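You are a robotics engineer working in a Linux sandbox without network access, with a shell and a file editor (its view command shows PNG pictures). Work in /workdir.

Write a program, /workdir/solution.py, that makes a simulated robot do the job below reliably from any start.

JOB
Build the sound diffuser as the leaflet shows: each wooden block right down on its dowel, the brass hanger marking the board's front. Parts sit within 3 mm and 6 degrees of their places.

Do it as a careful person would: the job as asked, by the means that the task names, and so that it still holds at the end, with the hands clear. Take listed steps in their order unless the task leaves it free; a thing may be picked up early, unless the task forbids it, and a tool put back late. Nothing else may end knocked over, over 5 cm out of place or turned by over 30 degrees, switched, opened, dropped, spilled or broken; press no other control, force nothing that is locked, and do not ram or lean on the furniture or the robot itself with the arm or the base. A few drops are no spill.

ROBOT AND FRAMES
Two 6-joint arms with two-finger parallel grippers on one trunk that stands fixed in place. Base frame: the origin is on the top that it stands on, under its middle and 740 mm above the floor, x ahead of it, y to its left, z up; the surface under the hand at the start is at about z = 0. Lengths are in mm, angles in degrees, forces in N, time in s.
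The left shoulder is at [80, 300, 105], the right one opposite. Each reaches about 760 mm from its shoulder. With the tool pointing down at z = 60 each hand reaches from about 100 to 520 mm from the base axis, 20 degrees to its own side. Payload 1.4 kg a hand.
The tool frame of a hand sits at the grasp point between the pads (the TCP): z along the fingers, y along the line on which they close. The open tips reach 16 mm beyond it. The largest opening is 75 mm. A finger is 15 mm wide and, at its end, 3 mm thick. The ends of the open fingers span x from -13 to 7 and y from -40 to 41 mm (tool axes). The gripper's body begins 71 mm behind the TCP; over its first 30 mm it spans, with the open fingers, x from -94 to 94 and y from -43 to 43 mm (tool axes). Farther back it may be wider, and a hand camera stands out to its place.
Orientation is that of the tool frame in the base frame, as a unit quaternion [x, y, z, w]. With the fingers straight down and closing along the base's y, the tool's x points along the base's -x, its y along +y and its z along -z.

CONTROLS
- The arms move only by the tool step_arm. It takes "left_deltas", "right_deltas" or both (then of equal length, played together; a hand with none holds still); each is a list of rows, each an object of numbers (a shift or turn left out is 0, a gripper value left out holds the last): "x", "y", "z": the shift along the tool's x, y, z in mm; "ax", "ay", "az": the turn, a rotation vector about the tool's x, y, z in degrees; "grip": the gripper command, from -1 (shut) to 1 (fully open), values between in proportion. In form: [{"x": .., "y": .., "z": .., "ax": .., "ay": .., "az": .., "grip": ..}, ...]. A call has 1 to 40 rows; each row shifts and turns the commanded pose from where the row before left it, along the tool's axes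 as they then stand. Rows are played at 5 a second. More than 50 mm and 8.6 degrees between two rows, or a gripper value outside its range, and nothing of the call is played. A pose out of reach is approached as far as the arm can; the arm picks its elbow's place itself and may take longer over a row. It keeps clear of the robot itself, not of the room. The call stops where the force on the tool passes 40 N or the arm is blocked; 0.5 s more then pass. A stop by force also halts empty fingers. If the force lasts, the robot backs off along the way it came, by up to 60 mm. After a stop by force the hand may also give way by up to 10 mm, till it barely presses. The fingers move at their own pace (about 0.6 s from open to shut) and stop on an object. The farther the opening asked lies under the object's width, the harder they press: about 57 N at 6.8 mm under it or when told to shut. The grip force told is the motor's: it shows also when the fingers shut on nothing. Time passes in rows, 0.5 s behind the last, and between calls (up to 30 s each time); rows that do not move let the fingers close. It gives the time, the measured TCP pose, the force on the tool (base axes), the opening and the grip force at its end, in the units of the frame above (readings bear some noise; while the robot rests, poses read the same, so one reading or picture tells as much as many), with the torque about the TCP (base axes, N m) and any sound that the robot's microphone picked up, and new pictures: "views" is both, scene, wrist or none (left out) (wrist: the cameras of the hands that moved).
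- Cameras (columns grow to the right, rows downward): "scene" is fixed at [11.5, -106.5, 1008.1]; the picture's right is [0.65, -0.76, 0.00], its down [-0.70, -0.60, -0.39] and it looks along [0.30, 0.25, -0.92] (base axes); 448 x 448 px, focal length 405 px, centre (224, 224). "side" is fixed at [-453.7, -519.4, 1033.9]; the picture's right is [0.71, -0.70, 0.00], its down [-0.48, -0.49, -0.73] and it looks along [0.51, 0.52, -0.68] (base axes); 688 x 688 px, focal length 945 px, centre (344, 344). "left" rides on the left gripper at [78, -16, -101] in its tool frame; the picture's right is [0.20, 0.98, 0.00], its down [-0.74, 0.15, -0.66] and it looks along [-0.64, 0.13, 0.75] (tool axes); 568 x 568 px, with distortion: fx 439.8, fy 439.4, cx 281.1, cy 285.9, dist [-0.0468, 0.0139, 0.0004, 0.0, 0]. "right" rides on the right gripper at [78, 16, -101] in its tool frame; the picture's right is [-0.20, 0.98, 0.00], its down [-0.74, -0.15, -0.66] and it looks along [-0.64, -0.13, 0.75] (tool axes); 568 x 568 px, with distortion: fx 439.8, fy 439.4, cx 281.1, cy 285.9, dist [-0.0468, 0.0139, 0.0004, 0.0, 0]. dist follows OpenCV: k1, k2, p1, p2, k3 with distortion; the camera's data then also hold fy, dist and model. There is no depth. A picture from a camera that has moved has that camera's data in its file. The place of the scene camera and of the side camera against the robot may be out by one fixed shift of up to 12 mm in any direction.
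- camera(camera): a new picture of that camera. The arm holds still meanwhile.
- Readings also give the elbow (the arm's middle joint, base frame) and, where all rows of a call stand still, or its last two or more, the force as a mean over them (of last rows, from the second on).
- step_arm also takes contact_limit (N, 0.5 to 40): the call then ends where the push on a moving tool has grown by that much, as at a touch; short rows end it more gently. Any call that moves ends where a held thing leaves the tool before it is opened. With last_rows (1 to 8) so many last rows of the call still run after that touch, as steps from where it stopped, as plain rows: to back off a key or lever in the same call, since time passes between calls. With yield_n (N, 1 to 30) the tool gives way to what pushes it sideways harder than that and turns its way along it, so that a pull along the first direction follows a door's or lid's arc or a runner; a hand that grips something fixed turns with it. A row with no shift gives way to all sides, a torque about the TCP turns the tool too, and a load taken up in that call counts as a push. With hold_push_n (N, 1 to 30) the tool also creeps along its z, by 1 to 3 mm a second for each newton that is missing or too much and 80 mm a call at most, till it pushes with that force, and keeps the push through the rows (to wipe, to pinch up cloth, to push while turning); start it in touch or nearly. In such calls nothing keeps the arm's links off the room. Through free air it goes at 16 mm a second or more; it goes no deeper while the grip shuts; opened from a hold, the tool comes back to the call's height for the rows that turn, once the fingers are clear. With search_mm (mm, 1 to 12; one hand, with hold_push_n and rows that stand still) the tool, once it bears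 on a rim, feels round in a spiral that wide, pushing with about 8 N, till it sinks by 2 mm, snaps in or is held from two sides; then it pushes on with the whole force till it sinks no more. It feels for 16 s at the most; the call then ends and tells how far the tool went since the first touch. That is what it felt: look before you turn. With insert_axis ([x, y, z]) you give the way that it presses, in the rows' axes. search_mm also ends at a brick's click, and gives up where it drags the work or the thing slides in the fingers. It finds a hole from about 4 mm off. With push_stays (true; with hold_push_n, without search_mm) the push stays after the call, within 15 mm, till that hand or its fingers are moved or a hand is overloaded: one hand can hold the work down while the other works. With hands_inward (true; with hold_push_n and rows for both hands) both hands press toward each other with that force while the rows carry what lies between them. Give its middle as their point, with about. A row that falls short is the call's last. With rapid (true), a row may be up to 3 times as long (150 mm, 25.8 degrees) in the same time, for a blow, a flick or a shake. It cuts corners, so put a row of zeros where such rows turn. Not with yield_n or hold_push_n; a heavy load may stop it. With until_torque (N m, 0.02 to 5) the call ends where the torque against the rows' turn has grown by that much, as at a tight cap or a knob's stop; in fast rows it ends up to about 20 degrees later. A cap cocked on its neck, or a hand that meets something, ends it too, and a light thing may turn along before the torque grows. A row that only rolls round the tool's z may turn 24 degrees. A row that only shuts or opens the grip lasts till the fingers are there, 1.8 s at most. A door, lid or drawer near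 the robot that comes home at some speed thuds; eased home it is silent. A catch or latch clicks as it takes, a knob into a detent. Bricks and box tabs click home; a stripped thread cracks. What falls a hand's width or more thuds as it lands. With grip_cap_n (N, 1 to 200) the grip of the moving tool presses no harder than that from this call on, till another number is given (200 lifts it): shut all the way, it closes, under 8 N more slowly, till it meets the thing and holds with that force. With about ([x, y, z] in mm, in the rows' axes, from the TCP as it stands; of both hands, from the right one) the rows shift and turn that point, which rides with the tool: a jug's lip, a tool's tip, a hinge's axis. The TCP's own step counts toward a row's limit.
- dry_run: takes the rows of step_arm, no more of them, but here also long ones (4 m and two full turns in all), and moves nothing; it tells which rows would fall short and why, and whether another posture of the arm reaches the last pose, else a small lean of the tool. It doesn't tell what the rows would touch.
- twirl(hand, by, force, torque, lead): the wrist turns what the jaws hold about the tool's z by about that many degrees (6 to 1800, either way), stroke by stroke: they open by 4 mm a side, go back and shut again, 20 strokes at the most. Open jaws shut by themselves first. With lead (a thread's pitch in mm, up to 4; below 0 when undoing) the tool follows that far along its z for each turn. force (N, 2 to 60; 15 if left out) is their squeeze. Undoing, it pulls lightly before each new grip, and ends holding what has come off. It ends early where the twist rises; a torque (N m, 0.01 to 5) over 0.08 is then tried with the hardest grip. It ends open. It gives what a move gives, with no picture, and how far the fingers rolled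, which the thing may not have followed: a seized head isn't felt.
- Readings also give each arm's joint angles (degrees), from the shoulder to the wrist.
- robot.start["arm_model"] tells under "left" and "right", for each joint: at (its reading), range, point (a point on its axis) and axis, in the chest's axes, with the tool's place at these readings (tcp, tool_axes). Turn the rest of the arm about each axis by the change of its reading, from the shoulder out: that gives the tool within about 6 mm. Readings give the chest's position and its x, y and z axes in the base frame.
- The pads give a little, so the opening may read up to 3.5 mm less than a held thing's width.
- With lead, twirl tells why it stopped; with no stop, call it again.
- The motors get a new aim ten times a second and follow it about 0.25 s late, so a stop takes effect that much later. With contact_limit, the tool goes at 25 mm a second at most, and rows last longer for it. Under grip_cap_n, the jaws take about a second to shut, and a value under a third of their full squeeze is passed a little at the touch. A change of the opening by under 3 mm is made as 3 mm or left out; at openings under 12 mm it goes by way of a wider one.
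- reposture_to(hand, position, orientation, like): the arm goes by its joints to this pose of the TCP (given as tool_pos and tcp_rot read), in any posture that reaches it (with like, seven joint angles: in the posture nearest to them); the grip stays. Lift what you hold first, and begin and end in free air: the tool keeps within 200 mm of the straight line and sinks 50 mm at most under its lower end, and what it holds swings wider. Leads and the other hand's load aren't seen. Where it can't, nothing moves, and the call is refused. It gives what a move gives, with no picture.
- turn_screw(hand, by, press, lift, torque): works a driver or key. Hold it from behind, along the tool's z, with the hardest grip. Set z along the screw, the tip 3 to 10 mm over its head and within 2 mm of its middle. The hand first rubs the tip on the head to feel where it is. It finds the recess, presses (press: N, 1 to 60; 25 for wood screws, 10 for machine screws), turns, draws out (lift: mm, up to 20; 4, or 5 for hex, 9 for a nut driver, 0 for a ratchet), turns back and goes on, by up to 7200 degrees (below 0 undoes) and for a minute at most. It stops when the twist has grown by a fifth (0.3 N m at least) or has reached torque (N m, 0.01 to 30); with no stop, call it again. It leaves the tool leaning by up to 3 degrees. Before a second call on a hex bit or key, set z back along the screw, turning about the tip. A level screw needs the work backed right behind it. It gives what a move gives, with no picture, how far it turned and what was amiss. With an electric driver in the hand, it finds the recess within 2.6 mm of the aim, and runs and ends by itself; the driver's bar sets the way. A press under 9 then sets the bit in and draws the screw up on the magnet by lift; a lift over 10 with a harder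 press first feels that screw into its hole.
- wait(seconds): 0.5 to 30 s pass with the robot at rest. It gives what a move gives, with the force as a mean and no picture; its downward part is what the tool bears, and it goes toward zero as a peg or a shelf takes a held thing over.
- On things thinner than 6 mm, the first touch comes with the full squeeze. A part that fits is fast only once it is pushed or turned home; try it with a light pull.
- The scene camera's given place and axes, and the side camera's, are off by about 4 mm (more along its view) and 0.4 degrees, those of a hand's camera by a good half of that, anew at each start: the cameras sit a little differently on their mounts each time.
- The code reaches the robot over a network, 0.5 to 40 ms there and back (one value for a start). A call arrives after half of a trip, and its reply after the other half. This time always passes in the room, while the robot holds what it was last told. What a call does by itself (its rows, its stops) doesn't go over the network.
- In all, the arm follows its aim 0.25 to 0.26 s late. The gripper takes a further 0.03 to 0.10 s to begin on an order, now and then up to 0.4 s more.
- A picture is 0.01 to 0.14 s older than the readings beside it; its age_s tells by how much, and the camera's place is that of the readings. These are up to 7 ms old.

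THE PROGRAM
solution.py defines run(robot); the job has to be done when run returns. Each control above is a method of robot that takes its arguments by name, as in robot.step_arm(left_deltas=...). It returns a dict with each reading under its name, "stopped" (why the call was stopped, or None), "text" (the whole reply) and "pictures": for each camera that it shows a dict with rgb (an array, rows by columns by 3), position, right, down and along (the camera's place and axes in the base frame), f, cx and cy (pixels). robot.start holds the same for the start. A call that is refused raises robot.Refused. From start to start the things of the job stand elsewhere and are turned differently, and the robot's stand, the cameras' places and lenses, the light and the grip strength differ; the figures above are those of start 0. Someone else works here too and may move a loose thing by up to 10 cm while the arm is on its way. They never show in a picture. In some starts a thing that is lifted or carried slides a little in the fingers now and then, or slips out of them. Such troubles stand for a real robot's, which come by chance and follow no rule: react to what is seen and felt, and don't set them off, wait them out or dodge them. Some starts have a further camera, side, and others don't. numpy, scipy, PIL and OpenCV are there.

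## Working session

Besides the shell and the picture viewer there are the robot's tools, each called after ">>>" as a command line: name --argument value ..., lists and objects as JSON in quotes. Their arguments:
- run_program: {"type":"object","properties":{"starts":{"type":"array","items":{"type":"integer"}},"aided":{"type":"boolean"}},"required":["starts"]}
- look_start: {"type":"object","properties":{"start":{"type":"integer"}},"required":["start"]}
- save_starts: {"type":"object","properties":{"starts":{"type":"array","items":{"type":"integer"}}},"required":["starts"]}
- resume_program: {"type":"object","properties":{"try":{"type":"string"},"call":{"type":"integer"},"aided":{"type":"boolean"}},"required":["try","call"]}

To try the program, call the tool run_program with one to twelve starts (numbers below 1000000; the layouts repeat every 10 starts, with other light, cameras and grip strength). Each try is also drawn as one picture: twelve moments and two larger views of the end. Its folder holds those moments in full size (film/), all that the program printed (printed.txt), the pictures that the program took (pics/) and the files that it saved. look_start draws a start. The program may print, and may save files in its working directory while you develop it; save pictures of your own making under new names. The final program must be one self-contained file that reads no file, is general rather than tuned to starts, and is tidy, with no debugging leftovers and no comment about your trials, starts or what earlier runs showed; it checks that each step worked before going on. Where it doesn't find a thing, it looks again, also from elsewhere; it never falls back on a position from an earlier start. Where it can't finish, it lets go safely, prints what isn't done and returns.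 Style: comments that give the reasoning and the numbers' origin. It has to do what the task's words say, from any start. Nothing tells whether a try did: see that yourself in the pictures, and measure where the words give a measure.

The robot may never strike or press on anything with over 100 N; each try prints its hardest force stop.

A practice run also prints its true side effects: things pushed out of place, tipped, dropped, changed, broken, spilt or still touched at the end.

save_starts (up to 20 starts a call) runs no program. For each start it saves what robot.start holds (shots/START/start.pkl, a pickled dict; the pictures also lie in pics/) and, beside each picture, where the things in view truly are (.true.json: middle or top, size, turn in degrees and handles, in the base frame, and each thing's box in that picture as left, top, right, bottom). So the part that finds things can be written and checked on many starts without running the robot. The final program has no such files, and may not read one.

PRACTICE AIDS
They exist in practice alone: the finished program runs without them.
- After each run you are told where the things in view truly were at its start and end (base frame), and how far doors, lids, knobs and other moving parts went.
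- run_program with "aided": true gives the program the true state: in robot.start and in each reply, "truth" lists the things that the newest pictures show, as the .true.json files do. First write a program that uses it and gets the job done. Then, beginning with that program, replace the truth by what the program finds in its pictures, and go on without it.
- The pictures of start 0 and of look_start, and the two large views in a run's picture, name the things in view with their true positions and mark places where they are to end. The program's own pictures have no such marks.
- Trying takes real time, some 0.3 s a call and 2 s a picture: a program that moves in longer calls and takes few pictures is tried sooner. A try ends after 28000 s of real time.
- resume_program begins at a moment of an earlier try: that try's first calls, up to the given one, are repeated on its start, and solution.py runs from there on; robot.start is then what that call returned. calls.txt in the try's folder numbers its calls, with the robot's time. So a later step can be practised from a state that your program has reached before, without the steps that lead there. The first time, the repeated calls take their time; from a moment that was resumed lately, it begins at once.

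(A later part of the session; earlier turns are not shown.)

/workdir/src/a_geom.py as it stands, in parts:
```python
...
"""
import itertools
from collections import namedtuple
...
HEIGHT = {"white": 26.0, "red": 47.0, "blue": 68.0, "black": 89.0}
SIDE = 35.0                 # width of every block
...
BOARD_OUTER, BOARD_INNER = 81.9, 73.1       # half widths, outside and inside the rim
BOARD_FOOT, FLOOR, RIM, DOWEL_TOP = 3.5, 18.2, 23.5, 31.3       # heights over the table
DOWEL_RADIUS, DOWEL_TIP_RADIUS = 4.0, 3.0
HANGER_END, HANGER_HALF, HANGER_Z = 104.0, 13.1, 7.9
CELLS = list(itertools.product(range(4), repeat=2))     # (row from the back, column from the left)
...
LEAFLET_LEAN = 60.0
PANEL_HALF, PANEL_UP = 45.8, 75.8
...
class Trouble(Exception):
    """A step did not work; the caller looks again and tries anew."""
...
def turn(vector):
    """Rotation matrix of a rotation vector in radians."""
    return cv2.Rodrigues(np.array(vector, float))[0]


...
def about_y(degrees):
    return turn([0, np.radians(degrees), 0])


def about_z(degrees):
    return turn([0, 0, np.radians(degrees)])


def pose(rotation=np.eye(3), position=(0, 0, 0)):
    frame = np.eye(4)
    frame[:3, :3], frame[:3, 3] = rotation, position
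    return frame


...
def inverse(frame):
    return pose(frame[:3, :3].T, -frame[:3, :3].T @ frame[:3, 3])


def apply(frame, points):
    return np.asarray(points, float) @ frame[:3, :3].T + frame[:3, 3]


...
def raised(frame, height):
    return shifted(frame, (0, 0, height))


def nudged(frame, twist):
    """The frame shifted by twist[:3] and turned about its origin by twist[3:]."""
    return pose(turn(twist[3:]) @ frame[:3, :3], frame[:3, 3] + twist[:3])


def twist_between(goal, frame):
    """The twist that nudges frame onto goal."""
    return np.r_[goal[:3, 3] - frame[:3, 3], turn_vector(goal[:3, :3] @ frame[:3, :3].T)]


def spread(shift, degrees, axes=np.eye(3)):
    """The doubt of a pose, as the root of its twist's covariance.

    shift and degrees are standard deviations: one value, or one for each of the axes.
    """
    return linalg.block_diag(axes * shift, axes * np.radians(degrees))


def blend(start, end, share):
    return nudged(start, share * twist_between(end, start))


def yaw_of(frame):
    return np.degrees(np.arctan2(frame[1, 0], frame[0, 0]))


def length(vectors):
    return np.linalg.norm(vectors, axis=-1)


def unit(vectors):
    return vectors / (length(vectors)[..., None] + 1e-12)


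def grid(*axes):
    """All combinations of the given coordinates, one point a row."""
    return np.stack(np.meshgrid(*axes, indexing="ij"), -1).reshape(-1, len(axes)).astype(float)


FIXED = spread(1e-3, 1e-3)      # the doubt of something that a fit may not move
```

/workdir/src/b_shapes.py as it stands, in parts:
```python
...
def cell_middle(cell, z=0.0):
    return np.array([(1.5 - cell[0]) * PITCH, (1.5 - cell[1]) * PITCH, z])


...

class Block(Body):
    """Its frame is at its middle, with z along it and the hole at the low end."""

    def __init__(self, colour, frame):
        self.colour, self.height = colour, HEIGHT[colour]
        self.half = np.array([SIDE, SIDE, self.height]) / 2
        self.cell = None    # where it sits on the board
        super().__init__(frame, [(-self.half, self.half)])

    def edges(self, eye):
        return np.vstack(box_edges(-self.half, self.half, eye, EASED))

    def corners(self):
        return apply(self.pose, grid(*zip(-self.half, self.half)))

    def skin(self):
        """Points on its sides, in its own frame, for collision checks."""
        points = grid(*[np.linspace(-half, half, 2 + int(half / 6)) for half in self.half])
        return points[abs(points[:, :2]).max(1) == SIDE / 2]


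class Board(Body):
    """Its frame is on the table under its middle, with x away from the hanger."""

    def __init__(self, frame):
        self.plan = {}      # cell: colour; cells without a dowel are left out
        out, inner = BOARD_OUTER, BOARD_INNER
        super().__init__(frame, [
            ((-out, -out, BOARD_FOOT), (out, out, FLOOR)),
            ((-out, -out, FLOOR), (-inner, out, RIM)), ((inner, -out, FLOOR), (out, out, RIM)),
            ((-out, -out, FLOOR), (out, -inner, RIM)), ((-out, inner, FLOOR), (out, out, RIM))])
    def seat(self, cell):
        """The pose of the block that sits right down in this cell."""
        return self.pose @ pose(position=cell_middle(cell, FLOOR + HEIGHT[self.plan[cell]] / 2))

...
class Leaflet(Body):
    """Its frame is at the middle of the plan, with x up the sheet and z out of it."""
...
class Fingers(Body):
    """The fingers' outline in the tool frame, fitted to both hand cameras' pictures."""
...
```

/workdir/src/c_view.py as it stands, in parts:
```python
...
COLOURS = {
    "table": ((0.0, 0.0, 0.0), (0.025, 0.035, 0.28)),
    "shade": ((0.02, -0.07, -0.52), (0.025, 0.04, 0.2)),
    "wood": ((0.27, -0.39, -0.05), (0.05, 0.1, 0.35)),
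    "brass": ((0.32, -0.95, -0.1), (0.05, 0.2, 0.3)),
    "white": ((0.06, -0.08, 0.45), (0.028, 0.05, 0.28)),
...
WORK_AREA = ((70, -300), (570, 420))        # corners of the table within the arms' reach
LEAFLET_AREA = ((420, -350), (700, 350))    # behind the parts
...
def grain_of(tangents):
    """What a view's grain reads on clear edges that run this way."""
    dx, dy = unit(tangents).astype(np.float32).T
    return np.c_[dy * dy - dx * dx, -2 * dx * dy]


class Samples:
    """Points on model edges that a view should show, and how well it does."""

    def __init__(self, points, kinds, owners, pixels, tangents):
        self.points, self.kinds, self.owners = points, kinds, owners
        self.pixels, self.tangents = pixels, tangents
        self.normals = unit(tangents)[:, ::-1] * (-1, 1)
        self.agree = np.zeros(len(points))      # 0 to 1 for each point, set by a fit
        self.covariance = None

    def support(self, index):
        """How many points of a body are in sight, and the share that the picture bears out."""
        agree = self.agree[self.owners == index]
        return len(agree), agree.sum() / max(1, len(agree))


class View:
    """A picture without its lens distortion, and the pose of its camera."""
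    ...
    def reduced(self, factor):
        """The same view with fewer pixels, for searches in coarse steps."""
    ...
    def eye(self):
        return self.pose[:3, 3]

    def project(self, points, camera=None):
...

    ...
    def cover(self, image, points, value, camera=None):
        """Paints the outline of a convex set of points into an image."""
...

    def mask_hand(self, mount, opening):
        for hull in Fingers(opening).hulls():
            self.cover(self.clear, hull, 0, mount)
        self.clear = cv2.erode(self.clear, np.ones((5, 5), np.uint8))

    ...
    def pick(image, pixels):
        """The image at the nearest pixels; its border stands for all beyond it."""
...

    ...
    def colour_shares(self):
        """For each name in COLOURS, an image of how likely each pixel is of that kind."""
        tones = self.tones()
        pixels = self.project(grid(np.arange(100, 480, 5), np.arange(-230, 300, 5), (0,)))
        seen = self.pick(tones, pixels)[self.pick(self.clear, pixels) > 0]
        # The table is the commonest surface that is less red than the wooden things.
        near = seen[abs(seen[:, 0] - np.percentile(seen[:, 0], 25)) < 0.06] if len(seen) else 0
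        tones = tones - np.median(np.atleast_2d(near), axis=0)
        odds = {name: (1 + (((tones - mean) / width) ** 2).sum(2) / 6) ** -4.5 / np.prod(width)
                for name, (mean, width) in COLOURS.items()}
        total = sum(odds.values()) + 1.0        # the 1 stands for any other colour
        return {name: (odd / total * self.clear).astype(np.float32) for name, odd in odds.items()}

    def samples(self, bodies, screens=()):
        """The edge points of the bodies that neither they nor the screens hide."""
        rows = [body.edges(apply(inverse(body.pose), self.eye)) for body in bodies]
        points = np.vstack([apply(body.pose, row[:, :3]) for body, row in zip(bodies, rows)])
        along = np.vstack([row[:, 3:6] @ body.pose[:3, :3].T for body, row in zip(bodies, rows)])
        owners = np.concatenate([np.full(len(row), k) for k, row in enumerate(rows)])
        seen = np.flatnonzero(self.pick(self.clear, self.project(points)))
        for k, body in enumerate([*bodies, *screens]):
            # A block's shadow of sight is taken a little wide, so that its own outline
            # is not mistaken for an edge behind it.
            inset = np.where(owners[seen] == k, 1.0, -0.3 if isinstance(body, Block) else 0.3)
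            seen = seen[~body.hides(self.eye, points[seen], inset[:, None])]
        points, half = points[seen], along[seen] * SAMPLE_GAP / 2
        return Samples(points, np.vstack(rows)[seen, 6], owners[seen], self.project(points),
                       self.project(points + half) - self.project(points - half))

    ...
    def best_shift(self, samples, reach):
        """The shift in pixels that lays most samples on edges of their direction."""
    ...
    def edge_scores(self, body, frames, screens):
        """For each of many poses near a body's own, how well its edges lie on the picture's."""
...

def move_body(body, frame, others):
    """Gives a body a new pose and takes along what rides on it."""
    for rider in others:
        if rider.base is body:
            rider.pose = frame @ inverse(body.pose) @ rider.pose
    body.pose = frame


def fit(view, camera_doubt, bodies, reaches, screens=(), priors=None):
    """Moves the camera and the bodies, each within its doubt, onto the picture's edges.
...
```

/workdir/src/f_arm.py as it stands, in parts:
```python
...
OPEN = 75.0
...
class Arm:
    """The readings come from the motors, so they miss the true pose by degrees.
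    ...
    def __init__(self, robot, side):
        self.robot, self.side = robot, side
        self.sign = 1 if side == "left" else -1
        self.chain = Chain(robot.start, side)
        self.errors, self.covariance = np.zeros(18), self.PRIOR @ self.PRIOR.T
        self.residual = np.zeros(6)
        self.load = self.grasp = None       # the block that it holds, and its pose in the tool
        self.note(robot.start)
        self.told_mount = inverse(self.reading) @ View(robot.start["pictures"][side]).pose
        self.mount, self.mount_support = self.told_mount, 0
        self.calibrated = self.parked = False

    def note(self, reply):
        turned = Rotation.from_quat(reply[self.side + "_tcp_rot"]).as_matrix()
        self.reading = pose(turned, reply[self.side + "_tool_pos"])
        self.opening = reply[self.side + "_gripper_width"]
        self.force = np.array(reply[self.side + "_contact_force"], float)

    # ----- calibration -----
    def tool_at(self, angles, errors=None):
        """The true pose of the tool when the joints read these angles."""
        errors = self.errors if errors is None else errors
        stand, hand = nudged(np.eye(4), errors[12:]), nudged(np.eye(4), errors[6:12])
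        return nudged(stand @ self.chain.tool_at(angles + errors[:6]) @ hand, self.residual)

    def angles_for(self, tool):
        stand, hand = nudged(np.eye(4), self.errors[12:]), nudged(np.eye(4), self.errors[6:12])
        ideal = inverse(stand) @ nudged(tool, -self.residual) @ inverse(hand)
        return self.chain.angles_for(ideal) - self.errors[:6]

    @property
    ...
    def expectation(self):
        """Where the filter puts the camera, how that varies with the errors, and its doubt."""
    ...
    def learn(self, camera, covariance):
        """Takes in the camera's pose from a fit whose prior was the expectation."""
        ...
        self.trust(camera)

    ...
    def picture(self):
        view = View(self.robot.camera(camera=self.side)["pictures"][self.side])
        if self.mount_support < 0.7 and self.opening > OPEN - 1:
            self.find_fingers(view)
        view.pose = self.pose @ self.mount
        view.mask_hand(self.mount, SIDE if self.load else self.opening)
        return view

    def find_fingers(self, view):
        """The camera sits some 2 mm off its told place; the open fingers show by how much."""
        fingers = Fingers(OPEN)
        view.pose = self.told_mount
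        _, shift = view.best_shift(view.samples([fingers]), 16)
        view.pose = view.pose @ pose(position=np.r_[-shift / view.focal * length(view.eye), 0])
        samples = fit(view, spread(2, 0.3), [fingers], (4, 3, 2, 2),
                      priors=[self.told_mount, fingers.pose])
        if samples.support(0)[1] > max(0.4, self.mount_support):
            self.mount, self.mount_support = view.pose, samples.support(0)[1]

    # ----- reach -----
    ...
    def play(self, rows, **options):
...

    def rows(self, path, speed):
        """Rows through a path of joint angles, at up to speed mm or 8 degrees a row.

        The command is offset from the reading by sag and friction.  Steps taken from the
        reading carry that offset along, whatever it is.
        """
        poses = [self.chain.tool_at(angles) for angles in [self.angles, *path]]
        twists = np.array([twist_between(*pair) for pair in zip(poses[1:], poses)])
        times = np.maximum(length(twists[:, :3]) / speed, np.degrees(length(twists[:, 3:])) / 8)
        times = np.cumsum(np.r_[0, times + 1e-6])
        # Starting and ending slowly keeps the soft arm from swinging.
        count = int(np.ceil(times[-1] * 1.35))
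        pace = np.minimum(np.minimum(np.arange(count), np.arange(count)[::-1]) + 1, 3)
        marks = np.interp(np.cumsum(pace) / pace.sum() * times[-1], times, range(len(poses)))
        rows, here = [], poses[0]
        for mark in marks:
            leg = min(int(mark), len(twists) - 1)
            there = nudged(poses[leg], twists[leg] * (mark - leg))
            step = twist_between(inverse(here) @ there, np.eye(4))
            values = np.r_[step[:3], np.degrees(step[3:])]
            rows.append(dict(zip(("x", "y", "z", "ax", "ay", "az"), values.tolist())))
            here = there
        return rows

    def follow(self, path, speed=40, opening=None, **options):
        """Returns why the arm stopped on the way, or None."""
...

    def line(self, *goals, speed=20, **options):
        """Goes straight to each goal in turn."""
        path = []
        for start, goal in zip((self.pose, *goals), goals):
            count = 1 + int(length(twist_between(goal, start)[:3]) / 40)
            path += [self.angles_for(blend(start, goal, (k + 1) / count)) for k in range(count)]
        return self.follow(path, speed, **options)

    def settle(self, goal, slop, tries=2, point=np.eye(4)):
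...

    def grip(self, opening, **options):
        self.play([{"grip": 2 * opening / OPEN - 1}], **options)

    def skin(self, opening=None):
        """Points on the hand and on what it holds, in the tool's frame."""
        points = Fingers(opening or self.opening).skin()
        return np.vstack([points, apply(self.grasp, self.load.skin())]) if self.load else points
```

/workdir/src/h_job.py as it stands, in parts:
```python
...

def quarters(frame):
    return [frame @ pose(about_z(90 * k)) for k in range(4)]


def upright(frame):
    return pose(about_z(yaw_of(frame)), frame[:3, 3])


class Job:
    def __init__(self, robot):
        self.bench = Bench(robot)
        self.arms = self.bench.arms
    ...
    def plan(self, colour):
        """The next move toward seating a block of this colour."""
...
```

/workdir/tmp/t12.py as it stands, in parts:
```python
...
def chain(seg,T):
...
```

View /workdir/tmp/a.png

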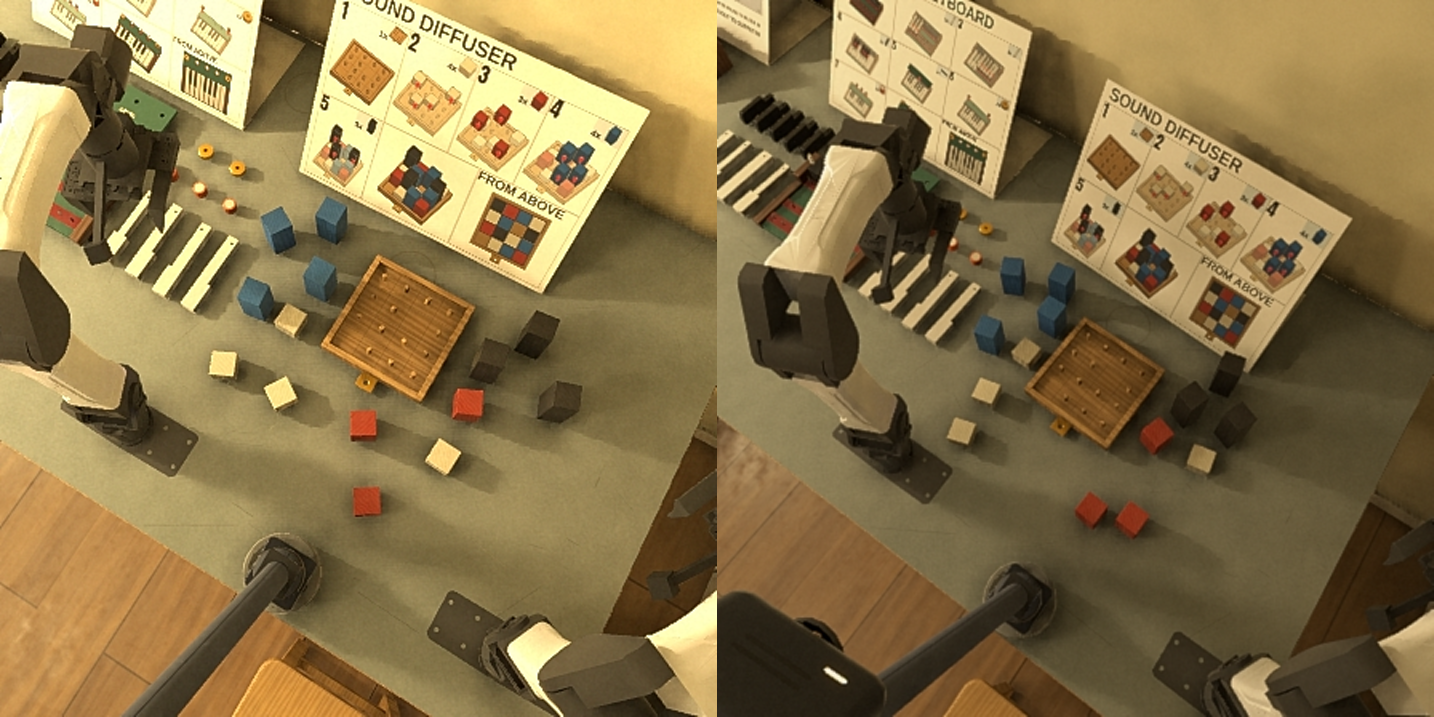

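```bash
cd /workdir; grep -h -B2 -A1 "TROUBLE" runs/00[78]*/printed.txt | cut -c1-210 | grep -i -B3 "slipped\|stopped" | head -30; python3 - <<'E'
import pickle
L=pickle.load(open('/workdir/runs/008_start12/log.pkl','rb'))
print([k for k in L[0][2]]); print(L[5][2]['text'][:300])
import glob,collections
c=collections.Counter()
for f in glob.glob('/workdir/runs/00[78]*/log.pkl'):
    for n,k,r in pickle.load(open(f,'rb')):
        if r.get('stopped'): c[r['stopped'][:150]]+=1
print(c)
E
```

```text
  #80 t130.1 l n1 [284.1 391.8 155.3] F [1.  0.2 0.5] w 50.4 0.1   
--
  #246 t335.0 r n1 [ 450.1 -100.4   83.1] F [-0.6 -0.7  0.2] w 34.4 51.5   
  #247 t337.0 r n9 [443.8 -89.8 185.5] F [-0.9 -0.4  0.5] w 0.0 35.7  stopped in row 5 (right hand): the held thing left the tool; the comma {'stopped in row 5 (right hand)': 'the held thing left the tool; the 
TROUBLE the block slipped out of the fingers
  #248 t337.7 l n1 [281.9 394.4 153.4] F [ 0.4  0.1 -0.7] w 50.2 0.0   
--
  #285 t387.9 l n1 [397.1 -54.5  83.5] F [ 0.8 -1.3 -0.9] w 34.2 51.3   
  #286 t389.7 l n12 [398.8 -53.6 177.3] F [ 0.7 -0.5  0.5] w 0.0 36.9  stopped in row 4 (left hand): the held thing left the tool; the comman {'stopped in row 4 (left hand)': 'the held thing left the tool; the 
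TROUBLE the block slipped out of the fingers
  #287 t390.9 l n1 [398.6 -53.6 177.4] F [-0.7  0.8 -0.7] w 50.4 0.1   
--
  #261 t346.6 l n1 [453.9  21.4  88.7] F [ 0.4 -0.3  0.1] w 34.1 51.5   
  #262 t348.4 l n10 [455.6  21.2 179. ] F [ 0.6  0.  -0.1] w 0.0 39.4  stopped in row 4 (left hand): the held thing left the tool; the comman {'stopped in row 4 (left hand)': 'the held thing left the tool; the 
TROUBLE the block slipped out of the fingers
['stopped', 'text', 'time', 'left_tool_pos', 'left_tcp_rot', 'left_contact_force', 'left_moment', 'left_gripper_width', 'left_finger_force', 'left_joint angles', 'left_elbow', 'right_tool_pos', 'right_tcp_rot', 'right_contact_force', 'right_moment', 'right_gripper_width', 'right_finger_force', 'right_joint angles', 'right_elbow', 'chest position', 'chest axes', 'truth', 'pictures', 'arm_model']
taken
Counter({'stopped in row 4 (left hand): the held thing left the tool; the commanded pose is now the measured one': 2, 'stopped in row 5 (right hand): the held thing left the tool; the commanded pose is now the measured one': 1})
```

```bash
cd /workdir; cp -r src tmp/src_008plus; python3 - <<'E'
import re
def sub(f,a,b,n=1):
    s=open(f).read(); assert s.count(a)>=1,(f,a); open(f,'w').write(s.replace(a,b) if n==0 else s.replace(a,b,n))
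f='src/a_geom.py'
sub(f,'''def yaw_of(frame):''','''def quarters(frame):
    """The frame turned about its own z by each quarter turn."""
    return [frame @ pose(about_z(90 * k)) for k in range(4)]


def within(frame, other, shift, degrees):
    miss = twist_between(frame, other)
    return length(miss[:3]) < shift and length(miss[3:]) < np.radians(degrees)


def yaw_of(frame):''')
f='src/b_shapes.py'
sub(f,'''class Block(Body):''','''class Post(Body):
    """A round part of the robot that stands on the table."""

    def __init__(self, place, radius, height):
        self.radius, self.height = radius, height
        super().__init__(pose(position=(*place, 0)))

    def distance(self, points):
        local = points - self.pose[:3, 3]
        return np.maximum(length(local[..., :2]) - self.radius, local[..., 2] - self.height)


class Block(Body):''')
sub(f,'''        self.cell = None    # where it sits on the board
''','''        self.cell = self.quarter = None     # where it sits on the board, and how it is turned
''')
sub(f,'''    def skin(self):
        """Points on its sides''','''    def inside(self):
        """Points that any picture shows in the block's colour, in its own frame."""
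        return grid(*[(-0.7 * half, 0, 0.7 * half) for half in self.half])

    def on_table(self):
        return np.sort(self.corners()[:, 2])[3] < 5     # four corners are down

    def skin(self):
        """Points on its sides''')
f='src/c_view.py'
sub(f,'''    def support(self, index):
        """How many points of a body are in sight, and the share that the picture bears out."""
        agree = self.agree[self.owners == index]
        return len(agree), agree.sum() / max(1, len(agree))
''','''    def support(self, *bodies):
        """How many points of these bodies are in sight, and the share that is borne out."""
        agree = self.agree[np.array([body in bodies for body in self.bodies])[self.owners]]
        return len(agree), agree.sum() / max(10, len(agree))
''')
sub(f,'''    def __init__(self, points, kinds, owners, pixels, tangents):
        self.points, self.kinds, self.owners = points, kinds, owners
        self.pixels, self.tangents = pixels, tangents
''','''    def __init__(self, bodies, owners, points, kinds, pixels, tangents):
        self.bodies, self.owners, self.points, self.kinds = bodies, owners, points, kinds
        self.pixels, self.tangents = pixels, tangents
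''')
sub(f,'''        return Samples(points, np.vstack(rows)[seen, 6], owners[seen], self.project(points),''','''        return Samples(bodies, owners[seen], points, np.vstack(rows)[seen, 6], self.project(points),''')
sub(f,'''        odds = {name: (1 + (((tones - mean) / width) ** 2).sum(2) / 6) ** -4.5 / np.prod(width)
                for name, (mean, width) in COLOURS.items()}
''','''        # An overexposed pixel is brighter than it reads, and its hue is less sure.
        clipped = self.rgb.max(2, keepdims=True) > 245
        tones, blur = tones + clipped * (0, 0, 0.3), 1 + clipped * (1.5, 1.5, 0)
        odds = {name: (1 + (((tones - mean) / width / blur) ** 2).sum(2) / 6) ** -4.5 / np.prod(width)
                for name, (mean, width) in COLOURS.items()}
''')
sub(f,'''    def mask_hand(self, mount, opening):
        for hull in Fingers(opening).hulls():
            self.cover(self.clear, hull, 0, mount)
''','''    def mask(self, hulls, camera=None):
        """Leaves out what these convex sets of points hide, and two pixels more."""
        for hull in hulls:
            self.cover(self.clear, hull, 0, camera)
''')
sub(f,'''def move_body(body''','''def move_body(body''')
f='src/f_arm.py'
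sub(f,'''view.mask_hand(self.mount, SIDE if self.load else self.opening)''','''view.mask(Fingers(SIDE if self.load else self.opening).hulls(), self.mount)''')
sub(f,'''        if samples.support(0)[1] > max(0.4, self.mount_support):
            self.mount, self.mount_support = view.pose, samples.support(0)[1]
''','''        _, share = samples.support(fingers)
        if share > max(0.4, self.mount_support):
            self.mount, self.mount_support = view.pose, share
''')
sub(f,'''        self.errors, self.covariance = np.zeros(18), self.PRIOR @ self.PRIOR.T
        self.residual = np.zeros(6)
''','''        self.errors, self.residual, self.covariance = np.zeros(18), np.zeros(6), None
        self.uncalibrate()
''')
sub(f,'''        self.calibrated = self.parked = False
''','''        self.parked = False
''')
sub(f,'''    # ----- calibration -----
''','''    # ----- calibration -----
    def uncalibrate(self):
        self.covariance, self.calibrated = self.PRIOR @ self.PRIOR.T, False

''')
sub(f,'''        self.force = np.array(reply[self.side + "_contact_force"], float)
''','')
sub(f,'''    def rows(self, path, speed):
        """Rows through a path of joint angles, at up to speed mm or 8 degrees a row.

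        The command is offset from the reading by sag and friction.  Steps taken from the
        reading carry that offset along, whatever it is.
        """
        poses = [self.chain.tool_at(angles) for angles in [self.angles, *path]]
''','''    def rows(self, path, speed):
        """Rows through a path of joint angles, at up to speed mm or 8 degrees a row.

        The command is offset from the reading by sag and friction.  A path that begins
        at the reading carries that offset along, whatever it is.
        """
        poses = [self.chain.tool_at(angles) for angles in path]
''')
sub(f,'''    def line(self, *goals, speed=20, **options):
        """Goes straight to each goal in turn."""
        path = []
        for start, goal in zip((self.pose, *goals), goals):
            count = 1 + int(length(twist_between(goal, start)[:3]) / 40)
            path += [self.angles_for(blend(start, goal, (k + 1) / count)) for k in range(count)]
        return self.follow(path, speed, **options)
''','''    def line(self, goal, start=None, speed=20, **options):
        """Goes straight to the goal.  start is the last aim, if the tool is held off it."""
        start = self.pose if start is None else start
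        shares = np.linspace(0, 1, 2 + int(length(twist_between(goal, start)[:3]) / 40))
        return self.follow([self.angles_for(blend(start, goal, share)) for share in shares],
                           speed, **options)

    def press(self, goal, depths, sunk):
        """Aims ever deeper under the goal till the tool is sunk mm below it.

        The arm is a spring of about 1 N/mm, and friction alone holds it up by as much as
        6 mm.  What it is held up by beyond that is eased off again.
        """
        aim = self.pose
        for depth in depths:
            start, aim = aim, raised(goal, -depth)
            if self.line(aim, start, speed=8):
                return False
            arrived = goal[2, 3] - self.pose[2, 3] > sunk
            if arrived:
                break
        if self.pose[2, 3] - aim[2, 3] > 7:
            self.line(raised(self.pose, -3), aim)
        return arrived
''')
sub(f,'''    def grip(self, opening, **options):
        self.play([{"grip": 2 * opening / OPEN - 1}], **options)
''','''    def grip(self, opening):
        self.play([{"grip": 2 * min(opening, OPEN) / OPEN - 1}])
''')
sub(f,'''    def skin(self, opening=None):
        """Points on the hand and on what it holds, in the tool's frame."""
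        points = Fingers(opening or self.opening).skin()
        return np.vstack([points, apply(self.grasp, self.load.skin())]) if self.load else points''','''    def skin(self):
        """Points on the hand and on what it holds, in the tool's frame."""
        points = Fingers(self.opening).skin()
        return np.vstack([points, apply(self.grasp, self.load.skin())]) if self.load else points

    def hulls(self):
        """Convex sets of points that cover the arm; its links are 90 mm thick at most."""
        links = self.chain.links(self.angles + self.errors[:6])
        joints = [apply(nudged(np.eye(4), self.errors[12:]) @ link, point)
                  for link, point in zip(links, [*self.chain.points[:4], self.chain.wrist])]
        ball = 45 * unit(grid(*[(-1, 0, 1)] * 3))
        limbs = [np.vstack([first + ball, second + ball])
                 for first, second in zip(joints[1:], [*joints[2:], apply(self.pose, (0, 0, -100))])]
        return [*limbs, apply(self.pose, self.skin())]
''')
E
cat > src/d_find.py <<'E'

# --------------------------------------------------------------------------------------
# Finding things anywhere on the table
# --------------------------------------------------------------------------------------
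RESTING = spread((4, 4, 0.3), (0.2, 0.2, 6))        # doubt of a thing just found on the table


def probes(*groups):
    """Rows of point and weight from (points, total weight) pairs."""
    return np.vstack([np.c_[points, np.full(len(points), total / len(points))]
                      for points, total in groups])


def square_ring(half, z):
    points = grid(*[np.linspace(-half, half, 7)] * 2, (z,))
    return points[abs(points[:, :2]).max(1) == half]


def lattice(area, spacing, z):
    (x0, y0), (x1, y1) = area
    return grid(np.arange(x0, x1, spacing), np.arange(y0, y1, spacing), (z,))


def sweep(view, body, share, probe, places, rotations):
    """Tries a body at all these places, in each of these rotations.

    share is an image of how well each pixel suits the body; it is summed over the probe's
    points.  Yields (score, pose), best first and 15 mm apart at least.  The score joins
    the colour's share and that of the edges.
    """
    per_mm = view.focal[0] / view.eye[2]
    near = cv2.blur(share, [round(2 * abs(probe[:, :2]).max() * per_mm)] * 2)
    pixels = view.project(places)
    places = places[view.pick(near, pixels) * view.pick(view.clear, pixels) > 0.1]
    grain = cv2.GaussianBlur(view.grain * view.clear[..., None], (0, 0), max(0.6, per_mm))
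    tried = [np.zeros((0, 5))]
    for index, rotation in enumerate(rotations):
        pixels = view.project(places[:, None] + probe[:, :3] @ rotation.T)
        colour = view.pick(share, pixels) @ probe[:, 3]
        # Places within one 60 mm tile show the camera the same edges.
        tiles = np.where(colour > 0.3, (places[:, :2] + 600) // 60 @ (1000, 1), 0)
        for tile in np.unique(tiles[tiles > 0]):
            group = places[tiles == tile]
            edges = body.edges((view.eye - group.mean(0)) @ rotation)[::2]
            points = group[:, None] + edges[:, :3] @ rotation.T
            pixels = view.project(points)
            wanted = grain_of(view.project(points[0] + edges[:, 3:6] @ rotation.T) - pixels[0])
            edge = (view.pick(grain, pixels) * wanted).sum(2).mean(1)
            score = np.sqrt(colour[tiles == tile]) * edge
            tried.append(np.c_[score, group, np.full(len(group), index)])
    tried = np.vstack(tried)
    while len(tried):
        score, *place, index = tried[tried[:, 0].argmax()]
        yield score, pose(rotations[int(index)], place)
        tried = tried[length(tried[:, 1:4] - place) > 15]


def find_board(view, shares, board, riders):
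    """Puts the board where the picture shows a wooden rim with a brass tab at one side."""
    rim = probes((square_ring((BOARD_INNER + BOARD_OUTER) / 2, RIM), 1),
                 (square_ring(BOARD_OUTER + 10, FLOOR), -1))
    tab = grid((-90, -95, -100), (-9, -6, 6, 9), (HANGER_Z,))
    found = sweep(view, Board(np.eye(4)), shares["wood"], rim, lattice(WORK_AREA, 4, 0),
                  [about_z(yaw) for yaw in range(-45, 45, 3)])
    before, board.doubt = board.pose, RESTING
    for rider in riders:
        rider.doubt = FIXED
    for _, frame in itertools.islice(found, 3):
        brass = [view.pick(shares["brass"], view.project(apply(side, tab))).mean()
                 for side in quarters(frame)]
        move_body(board, quarters(frame)[np.argmax(brass)], riders)
        count, share = fit(view, FIXED, [board, *riders], (3, 2, 2)).support(board, *riders)
        if count > 200 and share > 0.35 and max(brass) > 0.2 + sorted(brass)[2]:
            return True
    move_body(board, before, riders)
    return False


# The printed colours as (log R/G, log B/G, log G), less those of the paper round them.
PRINT = {"white": (0.05, -0.07, -0.35), "red": (0.75, -0.16, -1.36), "blue": (-0.33, 0.38, -1.03),
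         "black": (0.06, -0.08, -1.5), None: (0.22, -0.39, -0.85)}


def read_leaflet(view, shares):
    """The leaflet and its plan {cell: colour}; None and {} unless every cell reads clearly.

    The plan shows the board with its hanger at the bottom, so the sheet's "up" is the
    board's x.
    """
    tones = view.tones()
    leaflet = Leaflet(np.eye(4))
    middles = np.array([cell_middle(cell) for cell in CELLS]) * leaflet.SCALE
    patches = middles[:, None] + grid((-5, 0, 5), (-5, 0, 5), (0,))
    margin = grid((-30, 0, 30), (-PANEL_HALF - 8, PANEL_HALF + 8), (0,))
    rim = probes((square_ring(PANEL_HALF - 2.5, 0), 1.3), (square_ring(PANEL_HALF + 7, 0), -1),
                 (middles, -0.5))
    found = sweep(view, leaflet, shares["wood"], rim,
                  lattice(LEAFLET_AREA, 2, PANEL_UP * np.sin(np.radians(LEAFLET_LEAN))),
                  [about_z(yaw) @ about_y(-LEAFLET_LEAN) for yaw in range(-24, 25, 3)])
    for _, frame in itertools.islice(found, 6):
        leaflet.pose, leaflet.doubt = frame, spread(4, (1, 2, 4))
        _, share = fit(view, FIXED, [leaflet], (3, 2, 2)).support(leaflet)
        pixels = view.project(apply(leaflet.pose, patches))
        paper = np.median(view.pick(tones, view.project(apply(leaflet.pose, margin))), axis=0)
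        cells = np.median(view.pick(tones, pixels), axis=1) - paper
        misfit = length((cells[:, None] - list(PRINT.values())) / (0.1, 0.12, 0.3))
        if share > 0.75 and view.pick(view.clear, pixels).all() and misfit.min(1).max() < 2.5:
            colours = [list(PRINT)[k] for k in misfit.argmin(1)]
            return leaflet, {cell: colour for cell, colour in zip(CELLS, colours) if colour}
    return None, {}


def find_blocks(view, shares, colour, count, known, seats):
    """Up to count blocks of a colour: on the table clear of the known bodies, or at the seats."""
    model, share, blocks = Block(colour, np.eye(4)), shares[colour].copy(), []

    def free(places):
        low = places * (1, 1, 0) + (0, 0, 12)
        return np.min([body.distance(low) for body in known + blocks], axis=0) > 13

    places = lattice(WORK_AREA, 3, model.height / 2)
    found = sweep(view, model, share, probes((model.inside(), 1)), places[free(places)],
                  [about_z(yaw) for yaw in range(0, 90, 9)])
    standing = (frame for score, frame in itertools.islice(found, 40)
                if score > 0.1 and free(frame[None, :3, 3])[0])
    for frame in itertools.chain(standing, seats):
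        if len(blocks) == count:
            break
        block = Block(colour, frame)
        block.doubt = RESTING
        seen, support = fit(view, FIXED, [block], (3, 2, 2), known + blocks).support(block)
        # Pixels that a found block explains are not counted for another one.
        coloured = view.pick(share, view.project(apply(block.pose, block.inside()))).mean()
        if seen > 15 and support > 0.55 and coloured > 0.2:
            blocks.append(block)
            view.cover(share, block.corners(), 0)
    return blocks
E
sed -i 's/^WORK_AREA = .*/WORK_AREA = ((20, -320), (600, 420))        # corners of the table within the arms'"'"' reach/' src/c_view.py
cat > src/g_bench.py <<'E'

# --------------------------------------------------------------------------------------
# What is known to be on the table, and keeping that up to date
# --------------------------------------------------------------------------------------
LOOSE = spread((2, 2, 0.2), (0.2, 0.2, 3))          # doubt of a block seen before
SEATED = spread(0.3, (0.3, 0.3, 1.5))               # of one on its dowel, against the board
STRAY = spread((1.5, 1.5, 2), 2)                    # of one that lies on the board somehow
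BOARD_DOUBT = spread((0.4, 0.4, 0.1), (0.05, 0.05, 0.2))
IN_HAND = ((3, 0.6, 4), (0.6, 6, 0.6))              # the pads fix y, and turns about x and z
TOLERANCE = (2.2, 4.5)      # mm and degrees: three quarters of what the job allows


def distinct_best(frames, scores, count):
    """The best-scoring poses that lie 2.5 mm or more from each other."""
    for _ in range(count):
        best = frames[scores.argmax()]
        yield best
        scores = np.where(length(frames[:, :3, 3] - best[:3, 3]) > 2.5, scores, -np.inf)


def camera_guesses(view, bodies, doubt):
    """Camera poses to start a fit from, and its reaches: as expected, then far from that.

    Most of a camera's error only shifts the picture, and a shift is quickly searched.
    What remains (roll and distance) is tried by draws from the camera's doubt.
    """
    coarse = view.reduced(3)
    start, middle = view.pose, view.eye + view.pose[:3, 2] * 230
    yield start, (8, 6, 4, 3, 2, 2)
    pixel = coarse.project(middle)
    slope = np.transpose([coarse.project(middle, nudged(start, 0.01 * step)) - pixel
                          for step in doubt.T]) / 0.01
    gain = doubt @ np.linalg.pinv(slope)

    def aimed(frame, at):
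        """The likeliest change of the camera's pose that shows the middle at this pixel."""
        for _ in range(2):
            frame = nudged(frame, gain @ (at - coarse.project(middle, frame)))
        return frame

    def best(frames, at, reach):
        found = []
        for frame in frames:
            coarse.pose = aimed(frame, at)
            score, shift = coarse.best_shift(coarse.samples(bodies), reach)
            found.append((score, aimed(coarse.pose, at + shift), at + shift))
        return sorted(found, key=lambda entry: -entry[0])

    draws = np.random.default_rng(0).normal(size=(40, 6)) @ doubt.T
    reach = int(np.clip(3.5 * np.linalg.norm(slope, 2), 10, 50))
    for _, frame, at in best([nudged(start, draw) for draw in draws], pixel, reach)[:4]:
        nearby = [frame] + [nudged(frame, 0.6 * draw) for draw in draws[:20]]
        yield best(nearby, at, 4)[0][1], (12, 8, 6, 4, 3, 2, 2)


class Bench:
    def __init__(self, robot):
        self.robot = robot
        self.arms = [Arm(robot, side) for side in ("left", "right")]
        self.board, self.board_found = Board(np.eye(4)), False
        self.leaflet = None
        self.blocks = []        # those whose places are known; a held one is not among them
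        self.bare = None        # the fixed camera's last view, and where it showed bare table
        # The trunk's foot, collar and mast, and the arms' feet, measured in pictures.
        self.fixtures = [Post((0, 0), 50, 45), Post((0, 0), 33, 90), Post((0, 0), 24, 1000)]
        self.fixtures += [Post(arm.chain.points[0][:2], 36, 140) for arm in self.arms]

    def things(self):
        return [body for body in (self.board, self.leaflet, *self.fixtures, *self.blocks) if body]

    def seated(self):
        return [block for block in self.blocks if block.cell]

    def loose(self):
        return [block for block in self.blocks if not block.cell]

    def empty_cells(self, colour):
        taken = [block.cell for block in self.seated()]
        return [cell for cell, wanted in self.board.plan.items()
                if wanted == colour and cell not in taken]

    def lacking(self, colour):
        """How many blocks of a colour the plan needs beyond the known ones."""
        known = self.loose() + [arm.load for arm in self.arms if arm.load]
        return len(self.empty_cells(colour)) - sum(block.colour == colour for block in known)

    def all_found(self):
        return self.board_found and self.leaflet and not any(map(self.lacking, HEIGHT))

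    def note_if_seated(self, block):
        for cell, quarter in itertools.product(self.empty_cells(block.colour), quarters(np.eye(4))):
            if within(block.pose, self.board.seat(cell) @ quarter, *TOLERANCE):
                block.cell, block.quarter, block.base = cell, quarter, self.board

    # ----- room -----
    def clearance(self, points, but=None):
        """The least distance from the points to the table and to anything on it."""
        low, high, least = points.min(0), points.max(0), points[:, 2].min()
        for body in self.things():
            if body is not but and body.distance((low + high) / 2) < length(high - low) / 2 + least:
                least = min(least, body.distance(points).min())
        return least

    def hand_clearance(self, tool, opening, but):
        points = apply(tool, Fingers(opening).skin())
        dowels = [cell_middle(cell, DOWEL_TOP - DOWEL_RADIUS) for cell in self.board.plan]
        tips = points[points[:, 2] < DOWEL_TOP + 15]
        to_dowels = length(tips[:, None] - apply(self.board.pose, dowels)).min(initial=np.inf)
        return min(self.clearance(points, but), to_dowels - DOWEL_RADIUS)

    def free_spots(self):
        """Places where a block could be set down, the best for both arms first."""
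        spots, (view, bare) = lattice(((160, -240), (460, 260)), 20, 0), self.bare
        room = np.min([body.distance(spots + (0, 0, 12)) for body in self.things()], axis=0)
        reach = np.max([length((spots - arm.chain.points[0])[:, :2]) for arm in self.arms], axis=0)
        seen_bare = view.pick(bare, view.project(spots[:, None] + square_ring(22, 0))).mean(1)
        merit, chosen = np.minimum(room, 75) - 0.4 * np.maximum(reach, 360) + 40 * seen_bare, []
        for index in np.argsort(-merit):
            if room[index] > 45 and all(length(spots[index] - spot) > 35 for spot in chosen):
                chosen.append(spots[index])
        return chosen

    # ----- the whole table -----
    def overview(self, camera):
        """A picture from a fixed camera, with the arms left out."""
        view = View(self.robot.camera(camera=camera)["pictures"][camera])
        view.mask([hull for arm in self.arms for hull in arm.hulls()])
        if camera == "scene":
            shares = view.colour_shares()
            self.bare = view, shares["table"] + shares["shade"]
        return view

    def search(self, view):
        """Looks in a picture for whatever is not known."""
        shares = view.colour_shares()
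        if not self.board_found:
            self.board_found = find_board(view, shares, self.board, self.seated())
        if not self.leaflet:
            self.leaflet, self.board.plan = read_leaflet(view, shares)
        for colour in ("red", "blue", "white", "black"):    # the plainest colours first
            if self.board_found and self.lacking(colour) > 0:
                seats = [self.board.seat(cell) for cell in self.empty_cells(colour)]
                self.blocks += find_blocks(view, shares, colour, self.lacking(colour),
                                           self.things(), seats)

    def check(self, view):
        """Forgets what an overview shows to have left its place."""
        for bodies in [[self.board, *self.seated()]] + [[block] for block in self.loose()]:
            copies = [copy.copy(body) for body in bodies]
            for body in copies:
                body.doubt, body.base = (LOOSE, None) if body is copies[0] else (FIXED, copies[0])
            screens = [body for body in self.things() if body not in bodies]
            count, share = fit(view, FIXED, copies, (3, 2), screens).support(*copies)
            if bodies[0] is self.board:
                self.board_found &= count < 100 or share > 0.25
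            elif count > 25 and share < 0.4:
                self.blocks.remove(bodies[0])

    # ----- the hands' cameras -----
    def measure_load(self, arm, view):
        """Finds how the held block sits in the fingers; returns whether it was seen there."""
        block, tool = arm.load, arm.pose
        prior, block.doubt = tool @ arm.grasp, spread(*IN_HAND, tool[:3, :3])
        # It may have slid or swung between the pads, farther than a fit would follow it.
        swings = [tool @ pose(about_y(angle)) @ arm.grasp for angle in range(-24, 25, 2)]
        slides = grid(np.arange(-9, 9.1, 0.75), (0,), np.arange(-9, 21.1, 0.75)) @ tool[:3, :3].T
        frames = np.repeat(swings, len(slides), axis=0)
        frames[:, :3, 3] += np.tile(slides, (len(swings), 1))
        block.pose = prior
        scores, fits = view.edge_scores(block, frames, self.things()), []
        for start in (prior, *distinct_best(frames, scores, 3)):
            block.pose = start
            samples = fit(view, FIXED, [block], (5, 3, 2, 2), self.things(), [view.pose, prior])
            # Another start has to do clearly better than the grasp known so far.
            fits.append((samples.support(block)[1] - 0.1 * (start is not prior), block.pose))
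        share, frame = max(fits, key=lambda entry: entry[0])
        block.pose = frame if share > 0.45 else prior
        arm.grasp = inverse(tool) @ block.pose
        view.mask([block.corners()])
        return share > 0.45

    def align(self, arm, view, bodies):
        """Fits the camera and the bodies to a hand's picture; returns the best fit's samples."""
        expected, _, covariance = arm.expectation()
        doubt, before = np.linalg.cholesky(covariance), [body.pose for body in bodies]
        priors = [expected] + [self.board.seat(body.cell) @ body.quarter if body.base else body.pose
                               for body in bodies]
        fits = []
        for view.pose, reaches in camera_guesses(view, bodies, doubt):
            samples = fit(view, doubt, bodies, reaches, [self.leaflet], priors)
            fits.append((samples.support(*bodies)[1], samples, view.pose, [body.pose for body in bodies]))
            for body, frame in zip(bodies, before):
                body.pose = frame
            # Right fits bear out 0.6 to 0.9 of the points, wrong ones seldom 0.45.
            if fits[-1][0] > (0.62 if arm.calibrated else 0.75):
                break
        share, samples, camera, after = max(fits, key=lambda entry: entry[0])
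        if share < (0.45 if arm.calibrated else 0.6):
            view.pose = arm.pose @ arm.mount
            samples.agree[:] = 0
            return samples
        view.pose = camera
        arm.learn(camera, samples.covariance[:6, :6])
        for body, frame in zip(bodies, after):
            count, support = samples.support(body)
            if body is self.board or body.base or (count > 15 and support > 0.45):
                body.pose = frame
            elif count > 25 and support < 0.2:
                self.blocks.remove(body)
        return samples

    def look(self, arm, anchor=None):
        """Takes a picture and fixes the hand against the things in it.

        The anchor, a block or the board, has to be where it is expected.
        """
        view = arm.picture()
        held_as_known = not arm.load or self.measure_load(arm, view)
        blocks = [block for block in self.blocks
                  if block.cell or block is anchor or length(block.pose[:3, 3] - view.eye) < 330]
        self.board.doubt = BOARD_DOUBT
        for block in blocks:
            block.doubt = SEATED if block.cell else STRAY if not block.on_table() else \
                RESTING if block is anchor else LOOSE
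        samples = self.align(arm, view, [self.board, *blocks])
        if anchor is self.board:
            count, share = samples.support(self.board, *self.seated())
            if not held_as_known:
                raise Trouble("the block is not seen in the fingers")
            if share < 0.45 and (count > 40 or not arm.load):   # a held block may hide it all
                raise Trouble("the board is not seen where it was")
        elif anchor and samples.support(anchor)[1] < 0.45:
            if anchor in self.blocks:
                self.blocks.remove(anchor)
            self.search(view)
            raise Trouble(f"the {anchor.colour} block is not where it was")
        elif anchor:
            self.note_if_seated(anchor)
        return view
E
sed -i 's/^import itertools/import copy\nimport itertools/' src/a_geom.py
```

```text
(no output)
```

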